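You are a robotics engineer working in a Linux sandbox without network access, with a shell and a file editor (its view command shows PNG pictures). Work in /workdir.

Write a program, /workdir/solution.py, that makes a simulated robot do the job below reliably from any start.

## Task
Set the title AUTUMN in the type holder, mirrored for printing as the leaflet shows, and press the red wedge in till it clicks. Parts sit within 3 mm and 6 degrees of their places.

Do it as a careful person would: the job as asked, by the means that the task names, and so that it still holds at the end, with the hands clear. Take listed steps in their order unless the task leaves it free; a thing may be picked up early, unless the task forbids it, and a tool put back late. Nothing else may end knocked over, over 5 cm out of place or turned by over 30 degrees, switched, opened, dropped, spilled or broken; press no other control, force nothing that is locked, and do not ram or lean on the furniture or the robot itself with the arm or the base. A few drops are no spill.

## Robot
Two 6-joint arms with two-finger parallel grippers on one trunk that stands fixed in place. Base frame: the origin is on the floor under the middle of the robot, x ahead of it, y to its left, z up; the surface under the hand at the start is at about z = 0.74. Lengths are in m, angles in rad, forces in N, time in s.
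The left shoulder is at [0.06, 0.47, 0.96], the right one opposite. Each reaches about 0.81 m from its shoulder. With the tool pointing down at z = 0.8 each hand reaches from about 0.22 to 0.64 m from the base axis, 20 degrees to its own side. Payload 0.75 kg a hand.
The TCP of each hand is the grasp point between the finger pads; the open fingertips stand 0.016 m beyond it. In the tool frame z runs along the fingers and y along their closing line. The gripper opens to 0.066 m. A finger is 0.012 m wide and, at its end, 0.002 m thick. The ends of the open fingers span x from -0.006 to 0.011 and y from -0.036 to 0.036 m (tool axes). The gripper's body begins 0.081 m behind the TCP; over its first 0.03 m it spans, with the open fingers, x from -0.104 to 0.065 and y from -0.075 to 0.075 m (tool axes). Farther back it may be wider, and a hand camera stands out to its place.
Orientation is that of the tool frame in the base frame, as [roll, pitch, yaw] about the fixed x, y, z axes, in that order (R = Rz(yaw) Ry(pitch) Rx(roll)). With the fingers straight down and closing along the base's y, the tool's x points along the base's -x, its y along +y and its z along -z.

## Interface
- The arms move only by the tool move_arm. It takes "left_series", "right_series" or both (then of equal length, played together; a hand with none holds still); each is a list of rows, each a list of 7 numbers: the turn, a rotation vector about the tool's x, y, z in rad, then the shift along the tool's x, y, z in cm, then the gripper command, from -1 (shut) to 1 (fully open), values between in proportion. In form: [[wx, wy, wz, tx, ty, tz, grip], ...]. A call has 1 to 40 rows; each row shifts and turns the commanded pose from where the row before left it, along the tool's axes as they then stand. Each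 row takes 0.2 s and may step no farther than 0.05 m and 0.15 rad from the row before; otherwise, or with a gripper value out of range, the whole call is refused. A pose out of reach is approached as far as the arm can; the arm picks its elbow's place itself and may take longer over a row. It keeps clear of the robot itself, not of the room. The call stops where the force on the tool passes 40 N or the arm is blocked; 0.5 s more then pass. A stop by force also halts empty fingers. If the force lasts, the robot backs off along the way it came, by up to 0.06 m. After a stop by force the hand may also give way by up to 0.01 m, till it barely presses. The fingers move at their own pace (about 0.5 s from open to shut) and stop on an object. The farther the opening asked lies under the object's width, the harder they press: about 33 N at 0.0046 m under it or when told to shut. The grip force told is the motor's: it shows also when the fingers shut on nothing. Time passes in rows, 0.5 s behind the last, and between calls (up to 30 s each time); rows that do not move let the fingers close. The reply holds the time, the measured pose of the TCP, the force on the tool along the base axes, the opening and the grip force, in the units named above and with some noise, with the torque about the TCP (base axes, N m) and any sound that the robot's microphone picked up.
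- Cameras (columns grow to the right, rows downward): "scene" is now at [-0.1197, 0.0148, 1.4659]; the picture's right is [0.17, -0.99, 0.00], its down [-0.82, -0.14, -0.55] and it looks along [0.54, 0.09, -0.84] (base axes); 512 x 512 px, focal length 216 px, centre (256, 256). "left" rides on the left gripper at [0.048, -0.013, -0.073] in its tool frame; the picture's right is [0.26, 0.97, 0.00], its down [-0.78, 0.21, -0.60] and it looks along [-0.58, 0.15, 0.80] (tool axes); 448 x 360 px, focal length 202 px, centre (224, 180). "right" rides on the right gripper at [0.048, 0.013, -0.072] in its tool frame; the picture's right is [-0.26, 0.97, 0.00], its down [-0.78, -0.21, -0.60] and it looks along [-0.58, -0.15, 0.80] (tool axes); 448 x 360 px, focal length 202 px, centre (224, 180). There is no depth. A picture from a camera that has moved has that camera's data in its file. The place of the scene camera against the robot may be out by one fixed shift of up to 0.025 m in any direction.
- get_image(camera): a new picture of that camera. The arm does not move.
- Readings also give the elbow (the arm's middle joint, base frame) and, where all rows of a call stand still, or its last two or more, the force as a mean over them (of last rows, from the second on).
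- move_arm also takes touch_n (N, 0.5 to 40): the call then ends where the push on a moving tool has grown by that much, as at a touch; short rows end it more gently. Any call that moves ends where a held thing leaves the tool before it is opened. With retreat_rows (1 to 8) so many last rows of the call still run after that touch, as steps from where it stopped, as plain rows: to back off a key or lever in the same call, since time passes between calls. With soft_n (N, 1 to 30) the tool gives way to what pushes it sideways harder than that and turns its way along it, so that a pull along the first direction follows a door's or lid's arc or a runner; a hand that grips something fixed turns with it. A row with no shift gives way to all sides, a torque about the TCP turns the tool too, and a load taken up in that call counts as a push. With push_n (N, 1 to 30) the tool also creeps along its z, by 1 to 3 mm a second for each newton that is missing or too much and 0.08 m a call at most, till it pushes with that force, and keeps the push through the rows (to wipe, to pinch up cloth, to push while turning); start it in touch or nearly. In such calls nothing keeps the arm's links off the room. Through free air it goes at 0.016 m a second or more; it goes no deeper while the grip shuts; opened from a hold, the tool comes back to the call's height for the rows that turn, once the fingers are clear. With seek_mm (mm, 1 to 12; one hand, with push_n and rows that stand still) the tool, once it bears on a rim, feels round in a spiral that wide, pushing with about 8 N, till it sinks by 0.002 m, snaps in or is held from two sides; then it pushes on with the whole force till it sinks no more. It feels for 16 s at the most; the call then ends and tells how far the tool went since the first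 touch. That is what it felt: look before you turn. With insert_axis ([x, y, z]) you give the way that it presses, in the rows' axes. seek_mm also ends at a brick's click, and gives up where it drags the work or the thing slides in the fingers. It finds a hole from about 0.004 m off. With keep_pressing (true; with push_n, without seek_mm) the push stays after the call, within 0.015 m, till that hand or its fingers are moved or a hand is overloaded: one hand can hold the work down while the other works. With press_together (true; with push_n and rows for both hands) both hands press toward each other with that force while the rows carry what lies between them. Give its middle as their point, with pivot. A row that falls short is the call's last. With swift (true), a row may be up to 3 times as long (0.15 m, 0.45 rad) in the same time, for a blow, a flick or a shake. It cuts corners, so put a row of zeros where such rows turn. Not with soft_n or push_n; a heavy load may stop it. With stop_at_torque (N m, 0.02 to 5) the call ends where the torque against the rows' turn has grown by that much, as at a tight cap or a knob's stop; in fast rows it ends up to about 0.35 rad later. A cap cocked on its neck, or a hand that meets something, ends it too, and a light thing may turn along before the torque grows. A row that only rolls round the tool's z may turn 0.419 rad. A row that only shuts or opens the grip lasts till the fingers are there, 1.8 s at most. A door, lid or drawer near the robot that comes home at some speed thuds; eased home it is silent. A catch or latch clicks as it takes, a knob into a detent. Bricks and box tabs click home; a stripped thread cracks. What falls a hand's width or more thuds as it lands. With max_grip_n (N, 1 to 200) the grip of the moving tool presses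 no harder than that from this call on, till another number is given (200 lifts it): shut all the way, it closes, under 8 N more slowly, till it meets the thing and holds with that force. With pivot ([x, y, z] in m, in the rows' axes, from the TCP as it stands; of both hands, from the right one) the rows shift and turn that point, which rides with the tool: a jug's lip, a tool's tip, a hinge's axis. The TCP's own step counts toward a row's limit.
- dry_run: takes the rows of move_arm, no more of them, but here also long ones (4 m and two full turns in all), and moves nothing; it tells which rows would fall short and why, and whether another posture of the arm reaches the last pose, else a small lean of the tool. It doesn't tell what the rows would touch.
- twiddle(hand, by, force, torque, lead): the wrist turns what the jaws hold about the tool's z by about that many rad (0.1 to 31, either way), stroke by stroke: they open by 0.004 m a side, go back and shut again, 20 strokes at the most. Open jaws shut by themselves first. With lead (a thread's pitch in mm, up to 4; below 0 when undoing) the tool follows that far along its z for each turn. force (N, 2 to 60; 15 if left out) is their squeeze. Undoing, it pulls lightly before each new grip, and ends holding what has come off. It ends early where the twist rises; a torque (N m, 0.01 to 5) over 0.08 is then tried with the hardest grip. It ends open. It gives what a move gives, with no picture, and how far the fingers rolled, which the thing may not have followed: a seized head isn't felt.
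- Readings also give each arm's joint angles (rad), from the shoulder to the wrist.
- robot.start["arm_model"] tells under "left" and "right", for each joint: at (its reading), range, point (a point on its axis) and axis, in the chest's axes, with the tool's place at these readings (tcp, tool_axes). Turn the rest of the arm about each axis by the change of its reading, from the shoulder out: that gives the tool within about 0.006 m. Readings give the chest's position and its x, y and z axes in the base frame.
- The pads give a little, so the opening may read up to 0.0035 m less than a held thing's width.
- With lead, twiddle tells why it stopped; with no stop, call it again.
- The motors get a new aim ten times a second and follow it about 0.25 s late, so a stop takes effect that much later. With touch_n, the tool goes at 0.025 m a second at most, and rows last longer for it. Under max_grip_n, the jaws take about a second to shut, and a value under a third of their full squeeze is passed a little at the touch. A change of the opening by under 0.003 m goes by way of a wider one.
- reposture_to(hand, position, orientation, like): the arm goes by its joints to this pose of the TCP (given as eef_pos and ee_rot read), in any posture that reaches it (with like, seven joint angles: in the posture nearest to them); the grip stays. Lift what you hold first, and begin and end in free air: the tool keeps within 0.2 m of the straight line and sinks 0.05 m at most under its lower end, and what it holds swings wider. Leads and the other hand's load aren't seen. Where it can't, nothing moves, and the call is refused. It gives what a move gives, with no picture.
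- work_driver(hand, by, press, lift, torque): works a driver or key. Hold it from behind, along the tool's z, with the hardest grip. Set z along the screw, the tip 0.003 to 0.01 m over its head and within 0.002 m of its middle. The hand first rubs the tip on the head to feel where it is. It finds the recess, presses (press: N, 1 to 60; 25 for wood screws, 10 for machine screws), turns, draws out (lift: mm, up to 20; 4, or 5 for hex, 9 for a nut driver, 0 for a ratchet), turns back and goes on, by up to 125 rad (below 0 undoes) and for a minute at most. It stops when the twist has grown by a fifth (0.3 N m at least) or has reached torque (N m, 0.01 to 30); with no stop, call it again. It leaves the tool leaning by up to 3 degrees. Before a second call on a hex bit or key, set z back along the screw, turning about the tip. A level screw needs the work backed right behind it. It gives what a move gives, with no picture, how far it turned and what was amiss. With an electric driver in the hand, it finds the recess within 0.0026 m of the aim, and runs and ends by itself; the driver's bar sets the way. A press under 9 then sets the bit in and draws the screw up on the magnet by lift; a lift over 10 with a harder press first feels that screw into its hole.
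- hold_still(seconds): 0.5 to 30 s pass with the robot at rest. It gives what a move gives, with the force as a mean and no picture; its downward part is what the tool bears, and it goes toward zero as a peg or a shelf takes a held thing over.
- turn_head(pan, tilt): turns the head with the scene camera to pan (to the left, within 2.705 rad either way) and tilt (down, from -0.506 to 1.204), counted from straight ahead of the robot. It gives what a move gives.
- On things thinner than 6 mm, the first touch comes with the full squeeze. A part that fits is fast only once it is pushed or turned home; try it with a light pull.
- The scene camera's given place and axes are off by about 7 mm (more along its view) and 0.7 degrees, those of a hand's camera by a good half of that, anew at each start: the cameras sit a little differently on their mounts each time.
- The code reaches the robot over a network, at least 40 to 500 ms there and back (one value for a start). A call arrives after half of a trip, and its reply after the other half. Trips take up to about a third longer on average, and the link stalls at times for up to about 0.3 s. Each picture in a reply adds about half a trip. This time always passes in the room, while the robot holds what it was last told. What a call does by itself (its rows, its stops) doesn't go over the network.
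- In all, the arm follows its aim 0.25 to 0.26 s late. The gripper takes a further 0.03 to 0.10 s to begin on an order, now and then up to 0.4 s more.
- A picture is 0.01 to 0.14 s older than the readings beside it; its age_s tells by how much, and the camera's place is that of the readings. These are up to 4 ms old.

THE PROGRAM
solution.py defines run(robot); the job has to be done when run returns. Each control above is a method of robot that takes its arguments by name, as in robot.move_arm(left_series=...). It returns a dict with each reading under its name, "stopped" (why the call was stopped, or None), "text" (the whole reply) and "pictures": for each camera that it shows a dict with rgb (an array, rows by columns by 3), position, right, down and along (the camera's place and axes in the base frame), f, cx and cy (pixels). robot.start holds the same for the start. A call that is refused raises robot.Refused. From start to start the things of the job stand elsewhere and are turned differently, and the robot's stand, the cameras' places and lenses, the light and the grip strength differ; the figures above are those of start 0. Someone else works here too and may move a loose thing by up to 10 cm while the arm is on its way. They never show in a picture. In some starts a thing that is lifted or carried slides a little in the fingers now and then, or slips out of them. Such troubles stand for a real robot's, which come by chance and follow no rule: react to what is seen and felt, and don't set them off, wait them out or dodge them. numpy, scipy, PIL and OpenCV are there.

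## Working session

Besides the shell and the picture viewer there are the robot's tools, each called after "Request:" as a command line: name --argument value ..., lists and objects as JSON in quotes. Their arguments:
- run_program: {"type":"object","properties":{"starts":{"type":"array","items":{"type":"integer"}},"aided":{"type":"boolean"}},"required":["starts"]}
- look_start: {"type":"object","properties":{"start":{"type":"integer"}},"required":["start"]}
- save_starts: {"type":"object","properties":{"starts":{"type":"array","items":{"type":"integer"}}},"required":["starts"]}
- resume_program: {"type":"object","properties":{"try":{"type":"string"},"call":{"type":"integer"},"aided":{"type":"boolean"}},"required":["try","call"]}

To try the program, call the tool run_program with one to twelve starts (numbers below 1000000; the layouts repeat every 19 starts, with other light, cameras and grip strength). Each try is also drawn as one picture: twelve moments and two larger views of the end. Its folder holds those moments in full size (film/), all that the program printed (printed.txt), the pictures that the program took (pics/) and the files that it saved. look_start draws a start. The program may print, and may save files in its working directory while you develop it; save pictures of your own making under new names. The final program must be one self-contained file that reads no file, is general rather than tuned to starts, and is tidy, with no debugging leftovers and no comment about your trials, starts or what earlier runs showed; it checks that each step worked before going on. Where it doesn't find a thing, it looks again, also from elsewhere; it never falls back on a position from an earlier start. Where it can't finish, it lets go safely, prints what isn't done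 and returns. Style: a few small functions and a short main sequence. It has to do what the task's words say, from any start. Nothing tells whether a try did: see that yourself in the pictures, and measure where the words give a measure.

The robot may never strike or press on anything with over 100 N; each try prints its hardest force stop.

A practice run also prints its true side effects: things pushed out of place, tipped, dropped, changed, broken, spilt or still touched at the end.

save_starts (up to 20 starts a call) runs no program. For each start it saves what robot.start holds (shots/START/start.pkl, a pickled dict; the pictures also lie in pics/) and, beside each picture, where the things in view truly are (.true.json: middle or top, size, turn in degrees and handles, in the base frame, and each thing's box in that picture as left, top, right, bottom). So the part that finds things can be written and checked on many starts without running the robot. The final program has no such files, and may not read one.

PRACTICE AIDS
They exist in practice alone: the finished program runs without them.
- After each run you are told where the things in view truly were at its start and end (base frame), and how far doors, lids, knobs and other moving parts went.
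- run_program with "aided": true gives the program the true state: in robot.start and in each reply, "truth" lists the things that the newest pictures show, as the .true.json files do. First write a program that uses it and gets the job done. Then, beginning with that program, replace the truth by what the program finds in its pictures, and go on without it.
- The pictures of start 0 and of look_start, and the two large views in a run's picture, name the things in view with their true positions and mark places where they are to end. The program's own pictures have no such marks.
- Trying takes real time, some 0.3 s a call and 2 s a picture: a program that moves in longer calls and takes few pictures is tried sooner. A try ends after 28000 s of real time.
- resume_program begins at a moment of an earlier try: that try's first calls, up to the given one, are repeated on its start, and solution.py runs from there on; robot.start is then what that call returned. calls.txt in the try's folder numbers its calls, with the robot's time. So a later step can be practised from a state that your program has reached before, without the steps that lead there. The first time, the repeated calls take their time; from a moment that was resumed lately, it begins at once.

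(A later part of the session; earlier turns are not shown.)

```bash
cd /workdir; for s in 11 14 2 12; do echo == $s; awk '/> set_wedge/{f=1} f' runs/017_start$s/trace.txt | grep -v "follow ask" | cut -c1-230 | head -48; done
```

```text
== 11
> set_wedge call 275  wedge 
  look 68 call 277 l 0.2s W+1.00/25 N+0.82/22 V+0.95/55 T+0.82/44 M+0.72/32 wedge+1.00/26 U+0.82/50 U+0.88/50 A+0.82/33 holder+0.83/129 jump [0.6 0.1 -0.0 0.1 -0.1 0.2] | held in holder [-75.7 1.1 48.3 0.2 -2.0 0.5] in hand [-0.4 
    settle 1  from [0.5 1.1 7.3 0.2 -2.0 0.5] to [-1.4 -0.7 -1.2 0.1 0.2 0.2] F [-8.6, 5.5, 1.6]
    settle 2  from [-1.4 -0.7 12.5 0.1 0.2 0.2] to [0.4 -0.0 0.9 0.2 0.3 -0.2] F [-8.1, 5.2, 2.4]
  look 69 call 281 l 0.4s N+0.81/36 V-1.00/17 T+0.80/51 M+0.88/74 wedge+0.96/26 U+0.87/54 U+0.86/50 A+0.91/32 holder+0.82/142 jump [0.1 0.1 0.1 -0.0 -0.0 -0.0] | held in holder [-75.9 0.1 28.1 0.2 0.4 -0.2] in hand [-0.3 0.1 -0.7 
    settle 4  from [0.3 0.1 2.8 0.2 0.4 -0.2] to [0.3 0.0 -0.4 0.1 0.5 -0.1] F [1.8, -1.7, 1.7]
    settle 1  from [0.3 0.0 5.6 0.1 0.5 -0.1] to [1.1 0.4 1.0 0.4 0.2 -0.1] F [0.2, 0.5, 3.4]
  look 70 call 287 l 0.2s N+0.92/39 V-1.00/12 T+0.80/51 M+0.87/75 wedge+1.00/26 U+0.83/54 U+0.87/46 A+0.84/32 holder+0.81/128 jump [0.0 -0.0 -0.1 -0.1 -0.0 0.0] | held in holder [-75.4 0.4 20.6 0.4 0.2 -0.1] in hand [-0.2 0.1 -0.8
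    settle 1 FAIL from [0.8 0.4 3.0 0.4 0.2 -0.1] to [1.4 1.2 3.3 0.5 -0.1 -0.2] F [1.8, -1.0, 5.9]
    settle 1 FAIL from [1.4 1.2 3.0 0.5 -0.1 -0.2] to [1.6 1.2 2.2 0.5 -0.3 0.6] F [2.4, 0.3, 10.9]
    settle 1 FAIL from [1.6 1.2 3.0 0.5 -0.3 0.6] to [1.7 1.2 3.0 0.8 -0.8 0.7] F [4.4, -1.4, 11.7]
    settle 1 FAIL from [1.7 1.2 3.0 0.8 -0.8 0.7] to [1.3 1.1 2.8 0.9 -0.6 0.6] F [6.1, -3.6, 11.5]
!! call 292 ['heard: snap']
    settle 1 FAIL from [1.3 1.1 3.0 0.9 -0.6 0.6] to [-0.4 0.2 -2.5 0.9 -0.1 0.0] F [7.0, -5.1, 4.5]
!! call 293 ['heard: pop']
  look 71 call 296 l 0.2s W-1.00/16 N+0.86/71 V+0.98/43 T+0.84/51 M+0.84/80 wedge+0.91/22 U+0.87/55 U+0.88/51 A+0.82/38 holder+0.82/164 jump [0.2 -0.0 0.2 -0.1 -0.1 0.1]
   W [ 0.374 -0.016  0.74 ] yaw -85.8 clar 1392 
   N [0.509 0.096 0.755] yaw -80.3 clar 1064 in holder [-54.3 -0.2 14.7 -0.9 -1.0 0.1]
   V [0.43  0.047 0.74 ] yaw -95.0 clar 1343 
   T [0.523 0.018 0.755] yaw -80.2 clar 1035 in holder [25.0 0.0 14.6 0.1 -0.8 0.2]
   M [0.514 0.067 0.755] yaw -80.4 clar 1351 in holder [-24.8 -0.3 14.6 -0.5 -0.3 -0.1]
   wedge [0.506 0.118 0.756] yaw -80.3 clar 1400 in holder [-76.6 -0.0 15.6 0.2 -0.2 0.1]
   U [0.519 0.04  0.755] yaw -80.3 clar 1162 in holder [2.2 0.3 14.6 0.1 -0.7 0.0]
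   U [ 0.527 -0.004  0.755] yaw -80.2 clar 1397 in holder [46.5 0.3 14.6 0.3 -0.0 0.2]
   A [ 0.531 -0.028  0.754] yaw -80.2 clar 1343 in holder [70.9 0.2 14.5 -0.4 0.1 0.1]
   holder [0.519 0.042 0.74 ] yaw -80.4 clar 0 
  left joints [ 0.7  0.5 -0.4 -2.4  0.7  1.6] base [-1.2 1.5 3.2 0.1 0.1 -0.0] tool [1.6 0.2 0.5 -0.0 0.1 -0.0] mount [1.5 3.6 -5.9 -0.0 0.4 -0.1]
  right joints [ 0.1  0.4 -0.  -0.2  0.8  4.6] base [3.0 -3.0 3.1 -0.1 -0.0 0.0] tool [1.4 0.0 0.5 0.1 0.1 0.1] mount [0.0 4.8 -6.6 -0.3 -0.2 -0.2]
latched False row AUTUMNw done: calls 297 looks 72 real 466s
== 14
> set_wedge call 296  wedge 
  look 73 call 298 r 0.2s W+0.98/66 N+0.99/75 M+1.00/81 V+1.00/62 wedge+0.97/33 U-1.00/17 holder+0.88/57 jump [-0.4 0.5 0.5 0.1 0.0 0.1] | held in holder [-77.4 -1.2 46.1 -0.2 1.4 -0.1] in hand [0.0 0.0 -0.8 0.0 -1.3 0.1]
    settle 2  from [-1.2 -1.2 5.1 -0.2 1.4 -0.1] to [-0.1 0.1 -1.0 0.3 0.7 -0.2] F [-9.2, -8.4, 0.6]
    settle 4  from [-0.1 0.1 12.7 0.3 0.7 -0.2] to [1.3 -0.2 -0.5 0.4 0.5 0.4] F [-8.1, -6.5, 0.7]
  look 74 call 305 r 0.2s W+0.98/63 N+0.96/73 M+0.99/70 V+1.00/62 wedge+0.85/26 U-1.00/4 holder+0.93/54 jump [0.1 0.5 0.5 0.1 0.1 0.1] | held in holder [-74.6 -0.5 26.5 0.6 0.4 0.5] in hand [-0.0 -0.1 -0.9 0.2 -1.2 0.1]
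    settle 3  from [1.6 -0.5 1.2 0.6 0.4 0.5] to [-0.1 0.1 -0.4 1.0 0.8 0.0] F [-8.3, -5.9, 0.3]
    settle 3 FAIL from [-0.1 0.1 5.6 1.0 0.8 0.0] to [1.5 -1.0 1.8 0.4 -0.6 -0.3] F [8.6, 6.3, 5.3]
  look 75 call 312 r 0.2s W+0.98/60 N+0.96/72 M+0.99/67 V+1.00/60 wedge+0.69/32 holder+0.87/53 jump [-0.2 0.1 0.1 0.1 0.0 0.0] | held in holder [-75.7 -0.5 20.8 0.7 0.5 -0.5] in hand [-0.8 -0.2 -1.1 0.3 -2.4 0.3]
    settle 1 FAIL from [0.5 -0.5 3.0 0.7 0.5 -0.5] to [1.0 -0.7 2.9 0.6 0.1 -0.3] F [4.4, 2.7, 7.7]
    settle 1 FAIL from [1.0 -0.7 3.0 0.6 0.1 -0.3] to [1.3 -0.7 3.0 0.3 -0.2 -0.1] F [4.0, 1.7, 11.8]
    settle 1 FAIL from [1.3 -0.7 3.0 0.3 -0.2 -0.1] to [1.6 -0.9 3.0 0.1 -0.7 0.2] F [2.0, 1.5, 12.6]
    settle 1 FAIL from [1.6 -0.9 3.0 0.1 -0.7 0.2] to [1.6 -0.9 3.0 -0.0 -1.0 0.2] F [4.9, 4.0, 12.6]
    settle 1 FAIL from [1.6 -0.9 3.0 -0.0 -1.0 0.2] to [1.4 -0.9 3.1 -0.6 -0.6 -0.3] F [2.6, 1.3, 14.4]
    settle 1 FAIL from [1.4 -0.9 3.0 -0.6 -0.6 -0.3] to [1.3 -0.9 3.0 -0.7 -0.9 -0.6] F [5.4, 3.6, 14.1]
    settle 1 FAIL from [1.3 -0.9 3.0 -0.7 -0.9 -0.6] to [0.9 -0.5 3.1 -0.6 -0.8 -0.6] F [0.2, -0.2, 15.9]
    settle 1 FAIL from [0.9 -0.5 3.0 -0.6 -0.8 -0.6] to [0.4 -0.5 2.9 -0.6 -0.8 -0.1] F [0.4, 0.8, 16.5]
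    settle 1 FAIL from [0.4 -0.5 3.0 -0.6 -0.8 -0.1] to [-0.3 -0.4 3.1 -0.5 -0.8 -0.2] F [-5.5, -6.1, 18.3]
    settle 1 FAIL from [-0.3 -0.4 3.0 -0.5 -0.8 -0.2] to [0.9 -0.4 2.9 -0.6 -1.0 -0.3] F [-5.0, -5.4, 19.9]
    settle 1 FAIL from [0.9 -0.4 3.0 -0.6 -1.0 -0.3] to [1.2 -0.6 2.9 -0.7 -1.2 0.0] F [-4.6, -5.5, 22.0]
    settle 1 FAIL from [1.2 -0.6 3.0 -0.7 -1.2 0.0] to [1.3 -0.6 3.0 -0.7 -1.1 -0.0] F [-8.4, -7.3, 23.4]
    settle 1 FAIL from [1.3 -0.6 3.0 -0.7 -1.1 -0.0] to [1.3 -0.7 2.9 -0.7 -1.1 -0.0] F [0.6, -2.0, 26.1]
    settle 1 FAIL from [1.3 -0.7 3.0 -0.7 -1.1 -0.0] to [1.3 -0.6 3.1 -0.5 -0.9 -0.1] F [-6.0, -5.5, 27.3]
    settle 1 FAIL from [1.3 -0.6 3.0 -0.5 -0.9 -0.1] to [1.4 -0.7 2.9 -0.7 -1.0 -0.2] F [-2.7, -3.5, 29.8]
    settle 1 FAIL from [1.4 -0.7 3.0 -0.7 -1.0 -0.2] to [1.5 -0.7 2.9 -0.5 -0.9 -0.4] F [-6.7, -8.2, 30.7]
  look 76 call 332 r 0.2s W+1.00/48 N+0.97/76 M+1.00/77 V+1.00/62 wedge+1.00/31 U+1.00/26 holder+0.88/67 jump [-0.2 0.6 0.4 0.2 -0.1 0.1]
   W [ 0.378 -0.023  0.74 ] yaw -86.2 clar 1177 
   N [ 0.508 -0.028  0.755] yaw 73.9 clar 1323 in holder [-53.8 -0.5 14.7 0.4 -1.1 -0.2]
   A [0.541 0.093 0.754] yaw 74.1 clar 1036 in holder [71.6 0.3 14.5 -0.1 -0.4 -0.1]
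   T [0.528 0.046 0.755] yaw 74.4 clar 1398 in holder [23.5 0.1 14.7 1.0 0.6 0.2]
   M [0.515 0.    0.754] yaw 74.1 clar 1257 in holder [-24.6 -0.5 14.4 0.3 -0.3 -0.1]
   U [0.534 0.069 0.755] yaw 74.3 clar 1400 in holder [46.6 0.4 14.7 1.0 -0.5 0.1]
   V [0.434 0.039 0.74 ] yaw -95.3 clar 1242 
   wedge [ 0.501 -0.049  0.756] yaw 73.4 clar 1258 in holder [-76.2 -0.2 15.4 -0.7 0.2 -0.8]
   U [0.522 0.025 0.755] yaw 74.1 clar 1400 in holder [1.7 -0.2 14.7 1.0 -0.2 -0.1]
   holder [0.522 0.024 0.74 ] yaw 74.2 clar 0 
  left joints [-1.8 -0.2 -0.1  6.7  0.4 -0.2] base [6.3 2.0 2.8 -0.0 0.1 -0.0] tool [1.8 0.4 0.3 0.1 -0.1 0.0] mount [0.4 -1.9 2.7 0.0 0.1 -0.1]
  right joints [-0.3  0.2 -0.3  0.2 -0.8 -2.8] base [-4.2 -6.3 4.0 0.1 0.1 -0.0] tool [1.7 0.1 0.4 0.2 0.1 -0.1] mount [4.8 2.1 -0.7 -0.0 0.1 0.3]
latched False row AUTUMNw done: calls 333 looks 77 real 601s
== 2
> set_wedge call 568  wedge 
  look 193 call 571 l 0.1s W+0.97/40 U+0.94/53 wedge+1.00/24 N+0.84/80 V+1.00/62 M+0.91/85 T-1.00/4 holder+0.77/87 jump [-0.7 -3.2 1.6 0.8 -0.2 -0.1] | held in holder [-76.5 2.3 43.4 -0.2 0.2 0.3] in hand [1.4 0.1 -2.2 -0.2 0.1 0.
    settle 2  from [-0.3 2.3 2.4 -0.2 0.2 0.3] to [0.5 -0.5 -1.9 -0.7 -0.1 -0.5] F [-5.3, 3.6, 0.7]
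    settle 2  from [0.5 -0.5 11.8 -0.7 -0.1 -0.5] to [-0.4 0.5 0.1 -0.7 -0.1 -0.1] F [-11.5, 7.8, 2.5]
  look 194 call 576 l 0.4s W-1.00/18 U+1.00/31 wedge+1.00/24 N+0.88/75 V+0.98/62 M+0.89/75 holder+0.81/63 jump [-0.2 -0.4 0.7 0.0 -0.1 -0.2] | held in holder [-76.3 0.7 27.0 -0.9 -0.3 -0.2] in hand [1.7 0.2 -2.5 -0.4 0.5 0.3]
    settle 6 FAIL from [-0.1 0.7 1.7 -0.9 -0.3 -0.2] to [0.1 0.5 -1.2 -1.2 -0.1 -0.4] F [-3.5, 2.4, 0.9]
    settle 3 FAIL from [0.1 0.5 4.8 -1.2 -0.1 -0.4] to [-0.0 -1.1 -2.3 -0.7 -0.3 -0.5] F [4.0, -3.6, -1.6]
  look 195 call 586 l 0.1s W-1.00/10 U-1.00/9 wedge+1.00/24 N+0.97/78 V+1.00/62 M+0.93/76 holder+0.88/50 jump [-0.4 -0.7 0.6 0.1 -0.2 -0.1] | held in holder [-76.3 -0.6 16.6 -0.8 -0.1 -0.3] in hand [1.9 0.2 -2.7 -0.6 0.4 0.3]
    settle 1 FAIL from [-0.1 -0.6 3.0 -0.8 -0.1 -0.3] to [0.1 0.9 3.0 -0.4 -0.2 -0.3] F [9.2, -6.7, -1.1]
    settle 1 FAIL from [0.1 0.9 3.0 -0.4 -0.2 -0.3] to [0.2 0.8 2.8 -0.2 -0.4 -0.1] F [12.9, -8.2, 3.2]
    settle 1 FAIL from [0.2 0.8 3.0 -0.2 -0.4 -0.1] to [0.3 0.9 3.1 -0.2 -0.7 0.1] F [10.8, -5.7, 4.8]
    settle 1 FAIL from [0.3 0.9 3.0 -0.2 -0.7 0.1] to [0.2 1.0 3.0 -0.1 -0.6 0.5] F [9.7, -5.5, 5.0]
    settle 1 FAIL from [0.2 1.0 3.0 -0.1 -0.6 0.5] to [0.1 1.1 3.4 0.5 -0.1 0.4] F [9.7, -5.9, 6.2]
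    settle 1 FAIL from [0.1 1.1 3.0 0.5 -0.1 0.4] to [0.1 1.1 3.1 0.8 -0.1 0.5] F [7.9, -3.9, 9.3]
    settle 1 FAIL from [0.1 1.1 3.0 0.8 -0.1 0.5] to [0.2 1.1 3.1 1.0 -0.1 0.1] F [6.9, -3.0, 10.5]
    settle 1 FAIL from [0.2 1.1 3.0 1.0 -0.1 0.1] to [0.3 1.1 3.2 1.1 -0.5 0.2] F [4.9, -1.3, 11.7]
    settle 1 FAIL from [0.3 1.1 3.0 1.1 -0.5 0.2] to [0.4 0.9 2.9 1.2 -0.7 0.5] F [5.6, -2.2, 14.0]
    settle 1 FAIL from [0.4 0.9 3.0 1.2 -0.7 0.5] to [0.3 1.0 3.1 1.1 -1.0 0.9] F [6.4, -2.1, 14.0]
    settle 1 FAIL from [0.3 1.0 3.0 1.1 -1.0 0.9] to [0.4 0.9 3.0 1.1 -1.0 0.6] F [-6.7, 6.0, 17.3]
    settle 1 FAIL from [0.4 0.9 3.0 1.1 -1.0 0.6] to [0.5 0.9 3.0 1.2 -1.0 0.5] F [2.7, 2.9, 17.9]
    settle 1 FAIL from [0.5 0.9 3.0 1.2 -1.0 0.5] to [0.5 0.9 3.0 1.2 -1.3 0.5] F [-1.7, 4.1, 19.5]
    settle 1 FAIL from [0.5 0.9 3.0 1.2 -1.3 0.5] to [0.5 0.9 3.0 1.2 -1.2 0.7] F [4.3, 0.3, 20.4]
    settle 1 FAIL from [0.5 0.9 3.0 1.2 -1.2 0.7] to [0.5 0.9 3.0 1.3 -1.2 0.5] F [-2.2, 4.0, 22.7]
    settle 1 FAIL from [0.5 0.9 3.0 1.3 -1.2 0.5] to [0.5 0.9 3.1 1.3 -1.0 0.5] F [-3.8, 4.5, 24.1]
  look 196 call 606 l 0.1s W+0.96/25 U+0.95/37 wedge+1.00/24 N+0.89/75 V+1.00/62 M+0.93/69 holder+0.87/87 jump [-0.4 -0.7 0.8 0.1 -0.3 -0.0]
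   W [ 0.378 -0.02   0.74 ] yaw -85.6 clar 1400 
   U [ 0.538 -0.03   0.756] yaw -94.4 clar 1400 in holder [2.3 -0.1 15.4 -0.0 -0.9 0.5]
   wedge [0.545 0.048 0.756] yaw -94.3 clar 1400 in holder [-76.1 0.2 15.8 -0.4 -0.1 0.6]
   N [0.543 0.025 0.755] yaw -94.8 clar 1122 in holder [-53.6 0.5 14.7 -0.4 -1.8 0.1]
   V [0.433 0.043 0.74 ] yaw -95.1 clar 1383 
   U [ 0.534 -0.074  0.755] yaw -94.1 clar 1400 in holder [46.5 -0.1 14.7 -2.0 -0.7 0.8]
   M [ 0.54  -0.003  0.755] yaw -95.0 clar 1283 in holder [-24.8 0.3 14.8 -0.1 0.2 -0.1]
   A [ 0.532 -0.099  0.755] yaw -95.3 clar 1400 in holder [71.0 -0.1 15.0 -2.7 0.2 -0.4]
   T [ 0.536 -0.054  0.755] yaw -94.7 clar 1219 in holder [25.5 0.2 15.0 -0.2 -0.6 0.2]
   holder [ 0.538 -0.028  0.74 ] yaw -94.9 clar 0 
  left joints [-1.   0.9 -0.9  3.8 -0.3 -1.7] base [-2.9 5.9 13.4 -0.0 0.3 0.0] tool [2.5 -0.2 0.1 -0.1 0.1 0.1] mount [-0.0 -2.8 -4.1 0.0 0.2 0.1]
  right joints [ 0.5  0.3 -1.3 -0.5  0.4  4.2] base [-9.6 -6.0 7.1 0.2 0.7 -0.0] tool [1.5 0.0 -0.4 -0.0 0.1 0.1] mount [-1.3 1.5 -8.4 0.0 0.1 0.1]
latched False row AUTUMNw done: calls 607 looks 197 real 1286s
== 12
> set_wedge call 268  wedge 
  look 57 call 270 l 0.5s A+0.89/63 T+0.84/58 M+0.89/73 N+0.94/33 wedge+0.97/33 U+1.00/47 U+0.89/62 holder+0.87/130 jump [0.3 0.1 0.5 -0.0 -0.0 0.1] | held in holder [-78.6 -1.0 41.5 -0.5 0.2 -0.3] in hand [0.1 0.1 1.1 0.1 -0.2 0.
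    settle 1  from [-2.4 -1.0 0.5 -0.5 0.2 -0.3] to [-0.5 -0.1 -0.5 0.0 -0.1 0.3] F [-1.0, 0.8, 1.9]
    settle 1  from [-0.5 -0.1 13.2 0.0 -0.1 0.3] to [0.5 -0.3 1.0 -0.1 -0.0 0.2] F [-2.7, 1.2, 2.3]
  look 58 call 273 l 0.2s A+0.89/62 T+0.84/58 M+0.90/70 N+0.86/44 wedge+1.00/33 U+1.00/54 U+0.85/61 holder+0.82/148 jump [-0.0 0.2 -0.1 -0.0 -0.0 0.0] | held in holder [-75.7 -0.0 28.3 -0.1 0.4 0.1] in hand [0.2 0.1 1.2 0.1 0.3 0.
    settle 1  from [0.5 -0.0 3.0 -0.1 0.4 0.1] to [0.6 0.1 0.8 -0.1 0.5 -0.1] F [-1.9, 2.3, 2.5]
    settle 1  from [0.6 0.1 6.8 -0.1 0.5 -0.1] to [0.3 -0.3 0.1 -0.3 0.5 -0.1] F [-2.6, 3.3, 2.8]
  look 59 call 276 l 0.2s A+0.92/62 T+0.84/58 M+0.88/76 N+0.93/57 wedge+0.97/33 U+1.00/47 U+0.87/62 holder+0.78/151 jump [-0.0 0.0 0.1 -0.0 -0.0 -0.0] | held in holder [-75.9 -0.2 19.3 -0.3 0.6 -0.1] in hand [0.2 0.1 1.2 0.1 0.4 0
    settle 1  from [0.3 -0.2 3.0 -0.3 0.6 -0.1] to [-0.3 0.8 0.3 0.0 0.5 0.1] F [1.7, -0.7, 2.3]
!! call 278 ['heard: snap']
    settle 1  from [-0.3 0.8 3.0 0.0 0.5 0.1] to [-1.1 0.3 0.5 0.2 0.4 0.2] F [6.1, -3.4, 9.2]
  look 60 call 282 l 0.2s A+0.89/55 T+0.85/52 M+0.93/61 N+0.93/70 wedge+0.91/23 U+0.86/56 U+0.87/61 holder+0.86/155 jump [0.1 0.0 -0.4 0.1 -0.0 -0.0]
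   W [0.333 0.043 0.74 ] yaw -86.0 clar 1104 
   A [0.482 0.038 0.755] yaw -95.6 clar 1115 in holder [69.3 -0.2 14.8 -0.4 0.7 -0.4]
   V [0.389 0.105 0.74 ] yaw -95.1 clar 1152 
   T [0.487 0.083 0.755] yaw -95.1 clar 1400 in holder [24.0 0.2 14.5 0.4 -0.0 0.0]
   M [0.491 0.132 0.754] yaw -95.6 clar 1058 in holder [-25.0 0.2 14.2 -0.7 -0.5 -0.4]
   N [0.494 0.161 0.754] yaw -95.6 clar 1400 in holder [-54.5 0.6 14.3 -0.6 -1.3 -0.4]
   wedge [0.496 0.184 0.755] yaw -94.7 clar 1116 in holder [-77.7 0.1 15.1 0.2 -0.2 0.5]
   U [0.485 0.061 0.755] yaw -95.4 clar 1400 in holder [45.8 0.2 14.5 -0.3 -0.6 -0.2]
   U [0.489 0.105 0.755] yaw -95.5 clar 1063 in holder [1.4 0.2 14.5 0.1 -0.5 -0.4]
   holder [0.489 0.107 0.74 ] yaw -95.2 clar 0 
  left joints [-0.8  0.6 -0.8  2.9 -3.5  0. ] base [-7.6 11.9 3.7 -0.1 0.1 0.1] tool [1.8 0.1 -0.7 0.0 -0.0 -0.0] mount [-1.8 -0.3 -1.8 0.0 -0.2 0.1]
  right joints [ 0.8  0.4 -0.9 -3.7  0.7 -3.3] base [3.2 7.0 0.3 -0.1 0.1 0.0] tool [1.6 -0.1 0.1 -0.1 0.3 -0.1] mount [-1.3 -0.9 14.6 0.0 -0.1 0.1]
latched True row AUTUMNw done: calls 283 looks 61 real 432s
```

```bash
cd /workdir; grep -v "follow ask" runs/017_start1/trace.txt | cut -c1-250 | awk '/> set_block.* T/{f=1} f' | head -120
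```

```text
> set_block call 80  T 
  look 20 call 83 r 0.4s A+0.69/51 wedge-0.94/17 W-1.00/19 V+1.00/62 T+0.89/72 U+0.91/57 U+1.00/25 holder+0.81/109 jump [2.1 0.3 0.3 0.2 -0.1 0.2] | held in holder [18.7 2.7 40.6 0.8 -1.8 -0.1] in hand [-0.1 -0.1 -0.2 0.1 2.8 0.2]
    settle 1  from [-1.8 2.7 -0.4 0.8 -1.8 -0.1] to [0.4 -0.6 -1.8 -0.2 -0.3 -0.5] F [-10.1, -13.1, 0.9]
    settle 2  from [0.4 -0.6 11.9 -0.2 -0.3 -0.5] to [-0.4 -0.1 -1.3 0.1 0.2 0.1] F [2.2, 3.6, 1.8]
  look 21 call 87 r 0.2s A+0.67/55 wedge-1.00/11 W-0.94/16 V+0.97/62 T+0.85/62 U+0.83/63 U+1.00/33 holder+0.82/136 jump [0.4 -0.1 0.4 0.2 -0.1 0.1] | held in holder [20.5 0.1 25.6 0.4 -0.3 -0.1] in hand [0.1 -0.1 -0.1 0.2 3.4 0.3]
    settle 0  from [0.0 0.1 0.3 0.4 -0.3 -0.1] to [0.0 0.1 0.3 0.4 -0.3 -0.1] F [2.2, 3.6, 1.8]
    settle 3 FAIL from [0.0 0.1 6.3 0.4 -0.3 -0.1] to [-0.6 0.4 -2.0 0.8 0.1 -0.0] F [-10.0, -12.7, 1.1]
  look 22 call 91 r 0.2s A+0.62/53 wedge-1.00/9 W-1.00/15 V+1.00/62 T+0.86/57 U+0.92/62 U+1.00/35 holder+0.85/135 jump [0.2 0.1 0.0 0.1 -0.0 0.0] | held in holder [20.0 0.6 17.3 1.1 -0.6 -0.1] in hand [0.3 -0.2 -0.2 0.3 4.1 0.4]
    settle 4 FAIL from [-4.4 0.6 1.3 1.1 -0.6 -0.1] to [-1.2 0.8 -1.6 0.4 0.2 -0.1] F [-6.2, -8.3, -0.5]
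  look 23 call 99 r 0.4s A+0.65/57 wedge-1.00/17 W-1.00/19 V+0.98/62 M-1.00/17 T+0.95/56 U+0.95/61 U+0.94/66 holder+0.86/161 jump [0.5 0.2 0.1 0.0 -0.1 0.0]
> plan call 99   
> pick call 99  U right lean 0 open 46
  look 24 call 101 r 0.0s U+0.97/76 holder+0.81/43 jump [0.2 -0.5 0.6 0.2 -0.1 -0.0]
    settle 1  from [-4.9 -0.5 18.7 -0.2 0.9 -0.2] to [0.4 0.4 1.9 -0.1 -0.1 0.1] F [0.7, 1.4, 3.5]
    settle 1  from [0.4 0.4 21.9 -0.1 -0.1 0.1] to [0.8 0.6 0.9 -0.1 -0.0 0.1] F [1.5, 0.6, 3.1]
  look 25 call 104 r 0.0s U+0.95/76 jump [-0.3 -0.0 0.6 -0.0 -0.1 -0.0]
    settle 0  from [0.5 0.6 0.3 -0.1 0.1 0.1] to [0.5 0.6 0.3 -0.1 0.1 0.1] F [1.5, 0.6, 3.1]
> set_block call 105  U 
  look 26 call 107 r 0.1s W+0.96/68 V+0.97/62 T+0.81/67 U+0.97/59 U+0.95/76 holder+0.85/108 jump [0.7 0.3 0.2 -0.1 0.1 0.1] | held in holder [-4.2 -0.3 41.2 -0.2 -3.1 0.1] in hand [0.7 -0.1 0.0 -0.2 3.8 0.4]
    settle 2  from [-2.4 -0.3 0.2 -0.2 -3.1 0.1] to [-0.8 0.3 -1.3 0.0 0.2 -0.1] F [-8.2, -10.0, 0.5]
    settle 1  from [-0.8 0.3 12.4 0.0 0.2 -0.1] to [-0.3 0.2 1.1 0.1 0.4 -0.1] F [-5.5, -8.1, 2.9]
  look 27 call 111 r 0.1s A-0.67/12 W+0.97/58 V+0.98/62 T+0.63/60 U+0.87/61 U+0.89/64 holder+0.87/114 jump [0.2 0.1 0.0 0.0 -0.0 -0.0] | held in holder [-1.6 0.3 28.5 0.2 -0.1 -0.1] in hand [1.0 -0.1 -0.1 -0.2 4.4 0.5]
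    settle 1  from [0.2 0.3 3.2 0.2 -0.1 -0.1] to [1.4 -0.0 0.9 0.1 -0.4 0.0] F [-4.6, -4.5, 2.6]
    settle 1  from [1.4 -0.0 6.9 0.1 -0.4 0.0] to [0.0 -0.0 -0.1 0.3 -0.0 -0.0] F [-6.2, -6.6, 2.3]
  look 28 call 114 r 0.1s A-0.75/12 W+0.96/49 V+1.00/62 T+0.80/56 U+0.90/61 U+0.83/59 holder+0.90/116 jump [0.0 -0.0 0.1 0.0 0.0 0.0] | held in holder [-1.8 0.3 19.2 0.4 -0.6 0.0] in hand [1.2 -0.1 -0.2 -0.1 5.0 0.5]
    settle 1  from [-4.0 0.3 3.2 0.4 -0.6 0.0] to [-0.6 -0.5 -0.9 -0.1 -0.3 0.0] F [-10.7, -13.7, 2.2]
  look 29 call 119 r 0.1s A-0.90/10 W+0.98/57 V+1.00/62 T+0.90/52 U+0.86/70 U+1.00/59 holder+0.86/141 jump [0.1 0.1 -0.0 0.1 0.1 0.0]
> plan call 119   
> pick call 119  M right lean 0 open 46
  look 30 call 122 r 0.5s W+0.95/58 M+0.93/98 jump [-2.0 0.7 -0.0 -0.1 -0.1 -0.4]
  SETBACK in pick : the M isn't where it was
the M isn't where it was
> recover call 122 
> survey call 123  
  look 31 call 125 r 0.5s wedge+1.00/25 W+0.94/81 V+0.91/35 T+0.91/22 U+0.85/59 M-0.70/97 holder+0.96/122 jump [0.2 -0.1 -1.0 -0.2 -0.1 0.1]
  look 32 call 127 r 0.4s A+0.80/46 N+0.97/36 wedge+1.00/24 V+0.98/53 T+0.84/51 U+0.85/54 U+0.86/66 M-0.70/10 holder+0.84/198 jump [0.3 -0.4 -0.9 0.0 -0.0 0.1]
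  look 33 call 129 r 0.1s A+0.97/40 N+0.87/62 T+0.83/36 U+0.86/37 U+0.91/55 holder+0.77/94 jump [0.0 -0.4 -0.8 -0.1 -0.1 0.1]
  look 34 call 132 l 0.3s A+0.80/51 N+0.85/78 wedge+1.00/25 W+0.99/93 V+0.97/31 U-0.88/8 holder+0.86/59 jump [0.1 0.4 -1.5 0.3 0.1 0.0]
  look 35 call 134 l 0.2s A+0.80/55 N+0.89/74 wedge+0.76/25 W+1.00/33 V+0.96/57 T+0.89/36 U+0.80/41 U+1.00/33 holder+0.90/162 jump [0.2 0.4 -1.4 0.2 -0.0 0.1]
  look 36 call 136 l 0.1s A+0.91/47 N+0.97/86 T+1.00/22 U+1.00/36 U+1.00/28 holder+0.76/100 jump [-0.4 -0.7 -1.3 0.2 -0.1 -0.0]
> plan call 136   
> pick call 136  M right lean -10 open 47
  look 37 call 139 r 0.5s M+0.94/94 jump [0.1 0.1 0.1 0.1 -0.0 -0.0]
  SETBACK in pick : the M isn't where it was
the M isn't where it was
> recover call 139 
> survey call 140  
  look 38 call 142 r 0.4s A+0.81/52 W+0.96/81 V+0.92/53 T+0.86/50 U+0.81/52 U+0.90/60 M+0.97/98 holder+0.92/161 jump [0.5 0.5 -1.2 -0.1 -0.1 -0.1]
  look 39 call 144 r 0.4s A+0.85/34 wedge+1.00/25 W+1.00/26 V+0.95/57 T+0.90/51 U+0.81/54 U+0.84/67 holder+0.94/177 jump [0.7 0.1 -0.6 0.0 0.2 -0.0]
  look 40 call 146 r 0.1s A+0.85/53 N+0.86/86 T+0.82/51 U+0.81/54 U+0.90/67 holder+0.82/199 jump [0.0 0.3 -0.8 -0.1 -0.2 0.0]
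  look 41 call 149 l 0.2s A+0.75/56 N+0.84/86 wedge+1.00/27 W+1.00/59 V+0.82/38 T+0.90/50 U+0.85/54 U+0.98/54 holder+0.96/114 jump [0.4 -0.0 -1.0 0.2 0.0 0.0]
  look 42 call 151 l 0.2s A+0.79/58 N+0.88/86 wedge+1.00/25 W+0.99/93 V+0.98/60 T+0.89/45 U+0.83/54 U+1.00/26 holder+0.94/111 jump [0.3 -0.4 -1.0 0.1 0.1 0.0]
  look 43 call 153 l 0.3s A+0.82/56 N+0.94/86 T+0.86/50 U+0.89/54 U+0.98/54 holder+0.90/232 jump [0.2 -0.9 -1.5 0.2 -0.1 -0.0]
> plan call 153   
> pick call 153  M right lean 0 open 46
  look 44 call 156 r 0.0s M+0.98/98 jump [-0.3 0.6 0.6 -0.1 -0.1 0.0]
    settle 1  from [5.1 4.5 6.1 0.7 -1.3 -0.6] to [-0.6 0.5 0.5 -0.0 -0.3 0.2] F [-4.8, -4.1, 4.1]
    settle 2  from [-0.6 0.5 20.5 -0.0 -0.3 0.2] to [-0.2 0.4 -0.4 0.0 -0.0 -0.1] F [1.4, -0.6, 2.4]
  look 45 call 160 r 0.0s M+0.96/98 jump [-0.2 -0.2 0.5 -0.0 -0.0 -0.0]
    settle 0  from [0.1 0.1 -0.9 0.0 -0.0 0.1] to [0.1 0.1 -0.9 0.0 -0.0 0.1] F [1.4, -0.6, 2.4]
> set_block call 161  M 
  look 46 call 163 r 0.4s A+0.90/63 N+0.89/85 W+1.00/34 T+0.88/41 U+0.84/56 U-0.31/13 M+0.92/98 holder+0.86/96 jump [-0.9 0.2 0.8 0.0 -0.1 -0.1] | held in holder [-29.8 -1.5 44.5 0.5 0.5 0.3] in hand [-0.1 0.1 -1.3 -0.2 0.2 0.2]
    settle 3  from [-0.7 -1.5 3.5 0.5 0.5 0.3] to [1.0 0.3 -0.1 0.6 0.6 -0.1] F [-6.6, -8.6, 0.5]
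    settle 1  from [1.0 0.3 13.6 0.6 0.6 -0.1] to [0.4 0.2 0.0 0.5 1.0 -0.1] F [-1.5, -3.6, 2.8]
  look 47 call 168 r 0.4s A+0.86/63 N+0.92/84 W-1.00/16 T+0.84/55 U+0.84/55 U+0.74/35 M+0.90/98 holder+0.93/120 jump [-0.3 -0.0 0.1 0.0 -0.1 -0.0] | held in holder [-28.2 0.2 27.2 0.6 0.7 -0.0] in hand [-0.1 0.1 -1.4 -0.3 0.1 0.2]
    settle 1  from [0.9 0.2 1.9 0.6 0.7 -0.0] to [1.1 -0.2 1.0 0.6 0.6 0.1] F [-3.1, -3.4, 2.0]
    settle 1  from [1.1 -0.2 7.0 0.6 0.6 0.1] to [-0.1 0.2 -0.8 0.8 1.0 0.1] F [-4.0, -6.0, 2.9]
  look 48 call 171 r 0.2s A+0.86/63 N+0.88/84 W-1.00/12 T+0.81/58 U+0.84/56 U+0.98/41 M+0.93/98 holder+0.90/121 jump [0.1 0.0 0.1 0.0 -0.0 0.1] | held in holder [-28.8 0.3 18.4 0.7 0.8 0.1] in hand [-0.1 0.1 -1.4 -0.2 -0.1 0.2]
    settle 2  from [-3.7 0.3 2.4 0.7 0.8 0.1] to [-0.2 -0.3 -0.5 0.3 0.3 -0.1] F [-3.7, -6.6, 3.7]
  look 49 call 177 r 0.4s A+0.90/63 N+0.92/85 W+1.00/31 T+0.78/58 U+0.82/56 U+1.00/43 M+0.93/98 holder+0.82/158 jump [0.3 -0.1 0.1 0.0 -0.0 0.0]
> plan call 177   
> pick call 177  N left lean 35 open 46
  look 50 call 180 l 0.6s A+0.84/51 N+0.99/74 wedge-1.00/16 holder+0.82/78 jump [-1.2 -1.4 0.8 -0.4 -0.2 0.3]
    settle 1  from [-4.1 -3.6 8.7 -0.4 0.6 -0.0] to [0.4 0.7 0.2 -0.4 -0.2 0.2] F [-3.0, 4.5, 2.1]
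    settle 2  from [0.4 0.7 20.2 -0.4 -0.2 0.2] to [0.4 -0.4 -1.2 -0.2 0.1 0.2] F [-2.0, 4.8, 1.8]
  look 51 call 184 l 0.1s N+0.95/74 wedge-1.00/5 holder+0.91/43 jump [-0.1 -0.2 0.8 -0.2 -0.3 -0.1]
    settle 2  from [-0.0 -0.5 -1.9 -0.1 -0.2 0.1] to [0.3 0.5 0.5 -0.3 -0.1 -0.2] F [-6.8, 9.3, 2.6]
> set_block call 187  N 
  look 52 call 190 l 0.4s A-0.88/16 N+0.88/74 wedge-1.00/2 W-1.00/5 T+0.83/54 U+0.88/58 U+1.00/49 M+0.99/84 holder+0.79/80 jump [0.6 -1.2 1.0 0.3 0.1 -0.0] | held in holder [-58.6 -0.1 47.3 -0.7 -0.8 0.5] in hand [0.6 -0.0 -2.2 0.4 -0.8 0.1]
    settle 1  from [-0.3 -0.1 6.3 -0.7 -0.8 0.5] to [0.2 0.0 0.1 0.1 -0.2 0.3] F [-1.4, 1.0, 3.1]
    settle 4  from [0.2 0.0 13.8 0.1 -0.2 0.3] to [0.1 -0.0 -0.2 0.1 -0.4 -0.0] F [-7.8, 10.6, 2.0]
  look 53 call 196 l 0.2s N+0.93/86 W-0.90/20 T+0.79/52 U+0.94/33 U+1.00/49 M+0.99/90 holder+0.89/92 jump [-0.1 0.1 0.5 -0.2 -0.1 0.2] | held in holder [-58.0 0.2 26.8 0.1 -1.5 -0.3] in hand [0.4 -0.0 -2.5 0.4 -1.8 0.1]
    settle 1  from [0.3 0.2 1.5 0.1 -1.5 -0.3] to [0.3 -0.0 0.6 -0.0 -1.3 -0.5] F [3.0, -3.7, 1.7]
    settle 3  from [0.3 -0.0 6.6 -0.0 -1.3 -0.5] to [0.1 0.1 -0.3 0.7 -1.1 -0.3] F [-7.3, 9.2, 1.3]
  look 54 call 201 l 0.2s N+0.92/86 W+0.78/23 T+0.76/58 U-1.00/17 U+0.90/59 M+0.99/93 holder+0.86/87 jump [0.2 -0.1 0.2 -0.0 -0.0 -0.1] | held in holder [-58.5 0.3 18.9 0.8 -1.2 -0.4] in hand [0.4 -0.0 -2.4 0.4 -1.8 0.1]
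    settle 2  from [-4.2 0.3 2.9 0.8 -1.2 -0.4] to [-0.5 -0.1 -0.7 1.1 -0.8 -0.9] F [5.7, -6.7, 4.3]
  look 55 call 207 l 0.4s A-1.00/11 N+0.95/85 wedge-1.00/2 W-1.00/15 V-1.00/9 T+0.81/54 U+0.90/62 U+1.00/51 M+0.98/92 holder+0.85/122 jump [-0.1 -0.1 0.1 -0.1 -0.1 -0.1]
> plan call 207   
> pick call 207  wedge right lean -10 open 46
  look 56 call 211 r 0.1s A+0.81/53 wedge+0.88/25 V+1.00/30 U+0.83/42 holder+1.00/50 jump [-1.5 1.2 -0.2 -0.1 -0.1 0.1]
    settle 2  from [-4.8 3.3 2.6 0.1 1.8 0.0] to [0.9 -1.8 -0.2 0.5 0.4 -0.1] F [-0.1, -1.4, 1.5]
    settle 1  from [0.9 -1.8 19.8 0.5 0.4 -0.1] to [0.8 -0.6 1.0 0.5 -0.4 -0.0] F [0.0, 0.4, 3.3]
  look 57 call 215 r 0.1s A+0.68/44 wedge+0.96/24 V-0.88/17 U-0.60/10 holder+0.90/29 jump [-0.2 0.2 0.1 0.0 0.0 -0.0]
    settle 0  from [1.0 -0.4 0.9 0.5 -0.4 -0.0] to [1.0 -0.4 0.9 0.5 -0.4 -0.0] F [0.0, 0.4, 3.3]
> set_wedge call 216  wedge 
  look 58 call 218 r 0.2s A+0.83/59 N-0.94/17 wedge+0.81/26 W+0.95/85 T+0.84/51 U+0.89/53 U+0.87/53 M+0.86/58 holder+0.77/138 jump [1.0 -0.1 0.2 0.2 -0.0 -0.2] | held in holder [-79.1 -0.3 49.2 -0.1 2.3 -0.1] in hand [0.8 0.2 -1.2 0.1 2.8 0.2]
    settle 1  from [-2.9 -0.3 8.2 -0.1 2.3 -0.1] to [0.2 0.0 0.6 -0.4 0.4 -0.2] F [1.1, 1.1, 3.9]
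    settle 3  from [0.2 0.0 14.3 -0.4 0.4 -0.2] to [-0.6 0.4 -0.9 -0.2 0.0 -0.1] F [-1.1, -1.6, 2.8]
  look 59 call 223 r 0.3s A+0.80/51 N+0.65/40 wedge+0.96/26 W+0.91/34 T+0.72/54 U+0.87/53 U+0.87/61 M+0.89/61 holder+0.76/136 jump [0.2 0.2 0.2 0.1 -0.0 -0.1] | held in holder [-77.6 0.6 26.9 -0.4 -0.0 -0.0] in hand [1.2 0.2 -2.0 0.0 2.8 0.3]
    settle 1  from [-1.4 0.6 1.6 -0.4 -0.0 -0.0] to [-1.2 0.2 -0.8 -0.4 -0.1 0.2] F [-1.9, -1.2, 2.7]
    settle 3 FAIL from [-1.2 0.2 5.2 -0.4 -0.1 0.2] to [1.0 -1.0 3.8 -0.1 -0.9 -0.1] F [-12.4, -11.6, 22.2]
  look 60 call 228 r 0.5s A+0.79/48 N+0.63/46 wedge+1.00/26 W+1.00/27 T+0.69/54 U+0.90/49 U+0.86/57 M+0.83/65 holder+0.71/122 jump [0.1 0.3 0.1 0.1 -0.1 -0.0] | held in holder [-75.6 -0.5 23.3 -0.2 -1.0 -0.1] in hand [1.3 0.2 -2.2 -0.1 2.8 0.3]
    settle 6  from [0.6 -0.9 -4.0 -0.2 -1.0 -0.1] to [-0.1 0.2 -1.7 0.5 2.2 0.8] F [5.0, 3.9, -4.0]
  look 61 call 235 r 0.2s A+0.82/55 N-0.59/44 wedge+1.00/26 W+0.93/28 T+0.76/54 U+0.85/54 U+0.87/61 M+0.82/76 holder+0.77/133 jump [0.9 -0.3 -0.5 0.2 -0.1 0.2] | held in holder [-77.9 0.3 26.1 0.4 2.1 0.5] in hand [1.4 0.2 -2.4 -0.1 2.8 0.4]
    settle 2  from [-1.7 -0.1 0.8 0.4 2.1 0.5] to [-0.6 -0.3 0.2 0.4 1.2 -0.1] F [6.6, 3.7, -3.8]
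    settle 3 FAIL from [-0.6 -0.3 6.2 0.4 1.2 -0.1] to [0.6 -1.3 4.3 -0.8 -0.2 -0.2] F [-10.6, -14.3, 22.1]
  look 62 call 241 r 0.5s A+0.73/48 N+0.67/48 wedge+0.96/26 W+1.00/23 T+0.69/51 U+0.88/49 U+0.86/56 M+0.85/61 holder+0.70/113 jump [-0.1 0.3 0.5 -0.1 -0.0 -0.0] | held in holder [-75.2 -0.4 23.3 -0.7 -0.2 -0.1] in hand [1.4 0.2 -2.6 -0.1 2.8 0.4]
    settle 6 FAIL from [1.0 -1.2 -4.0 -0.7 -0.2 -0.1] to [-0.5 1.3 -1.9 2.2 1.8 0.1] F [-7.5, -10.5, 4.9]
  look 63 call 248 r 0.5s A+0.80/55 N+0.61/46 wedge+0.96/26 W+0.88/41 T+0.74/54 U+0.85/54 U+0.84/61 M+0.82/74 holder+0.84/130 jump [0.5 -0.5 -0.3 0.1 0.1 0.1] | held in holder [-77.7 1.4 25.7 2.2 1.8 0.0] in hand [1.4 0.2 -2.7 -0.1 2.7 0.4]
    settle 6 FAIL from [-1.5 0.6 0.4 2.2 1.8 0.0] to [-0.7 -1.2 0.1 1.2 2.5 -0.1] F [-1.6, -8.9, 7.1]
    settle 3 FAIL from [-0.7 -1.2 6.1 1.2 2.5 -0.1] to [1.1 -2.1 4.5 -0.3 0.2 -0.0] F [-5.3, -13.7, 24.4]
  look 64 call 258 r 0.5s A+0.79/53 N+0.60/48 wedge+0.92/26 W+1.00/23 T+0.71/52 U+0.82/50 U+0.83/53 M+0.79/61 holder+0.72/112 jump [0.1 0.5 0.5 -0.0 -0.1 -0.0] | held in holder [-74.9 -0.5 23.3 -0.3 0.1 -0.0] in hand [1.5 0.2 -2.7 -0.1 2.8 0.4]
    settle 6 FAIL from [1.3 -0.5 -4.0 -0.3 0.1 -0.0] to [0.1 2.4 -1.4 0.3 1.2 0.1] F [8.1, 1.2, -4.5]
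  look 65 call 265 r 0.5s A+0.77/53 N+0.62/45 wedge+0.96/26 W+0.94/34 T+0.70/54 U+0.82/51 U+0.87/62 M+0.84/70 holder+0.76/148 jump [0.0 -0.4 0.2 0.0 -0.1 0.0] | held in holder [-76.0 1.7 25.7 0.3 1.2 0.1] in hand [1.5 0.3 -2.7 -0.2 2.8 0.4]
    settle 6 FAIL from [0.2 1.7 0.4 0.3 1.2 0.1] to [1.0 0.0 0.4 -0.9 1.6 0.2] F [3.9, -2.0, -3.7]
    settle 3 FAIL from [1.0 0.0 6.4 -0.9 1.6 0.2] to [1.2 -0.9 4.2 -1.1 1.3 0.0] F [-8.3, -13.3, 21.7]
  look 66 call 275 r 0.5s A+0.76/51 N+0.63/46 wedge+0.96/26 W-1.00/18 T+0.72/54 U+0.84/49 U+0.86/59 M+0.83/65 holder+0.70/104 jump [0.6 0.3 -0.5 0.1 -0.0 -0.0] | held in holder [-76.8 -0.0 23.8 -1.2 1.4 -0.1] in hand [1.5 0.3 -2.7 -0.2 2.8 0.4]
    settle 6 FAIL from [-0.6 0.5 -3.5 -1.2 1.4 -0.1] to [-1.0 0.1 -1.8 1.1 2.4 -0.0] F [-7.6, -14.9, 4.4]
  look 67 call 282 r 0.5s A+0.81/53 N-0.52/48 wedge+1.00/26 W+1.00/28 T+0.75/52 U+0.85/54 U+0.98/41 M-0.57/75 holder+0.79/131 jump [-0.6 0.1 0.6 0.1 -0.1 -0.0] | held in holder [-76.1 -0.4 25.1 1.0 2.4 0.1] in hand [1.6 0.3 -2.8 -0.2 2.9 0.3]
    settle 6 FAIL from [0.1 0.1 -0.2 1.0 2.4 0.1] to [0.3 0.0 -0.0 1.3 2.4 0.2] F [-8.1, -14.2, 4.8]
```

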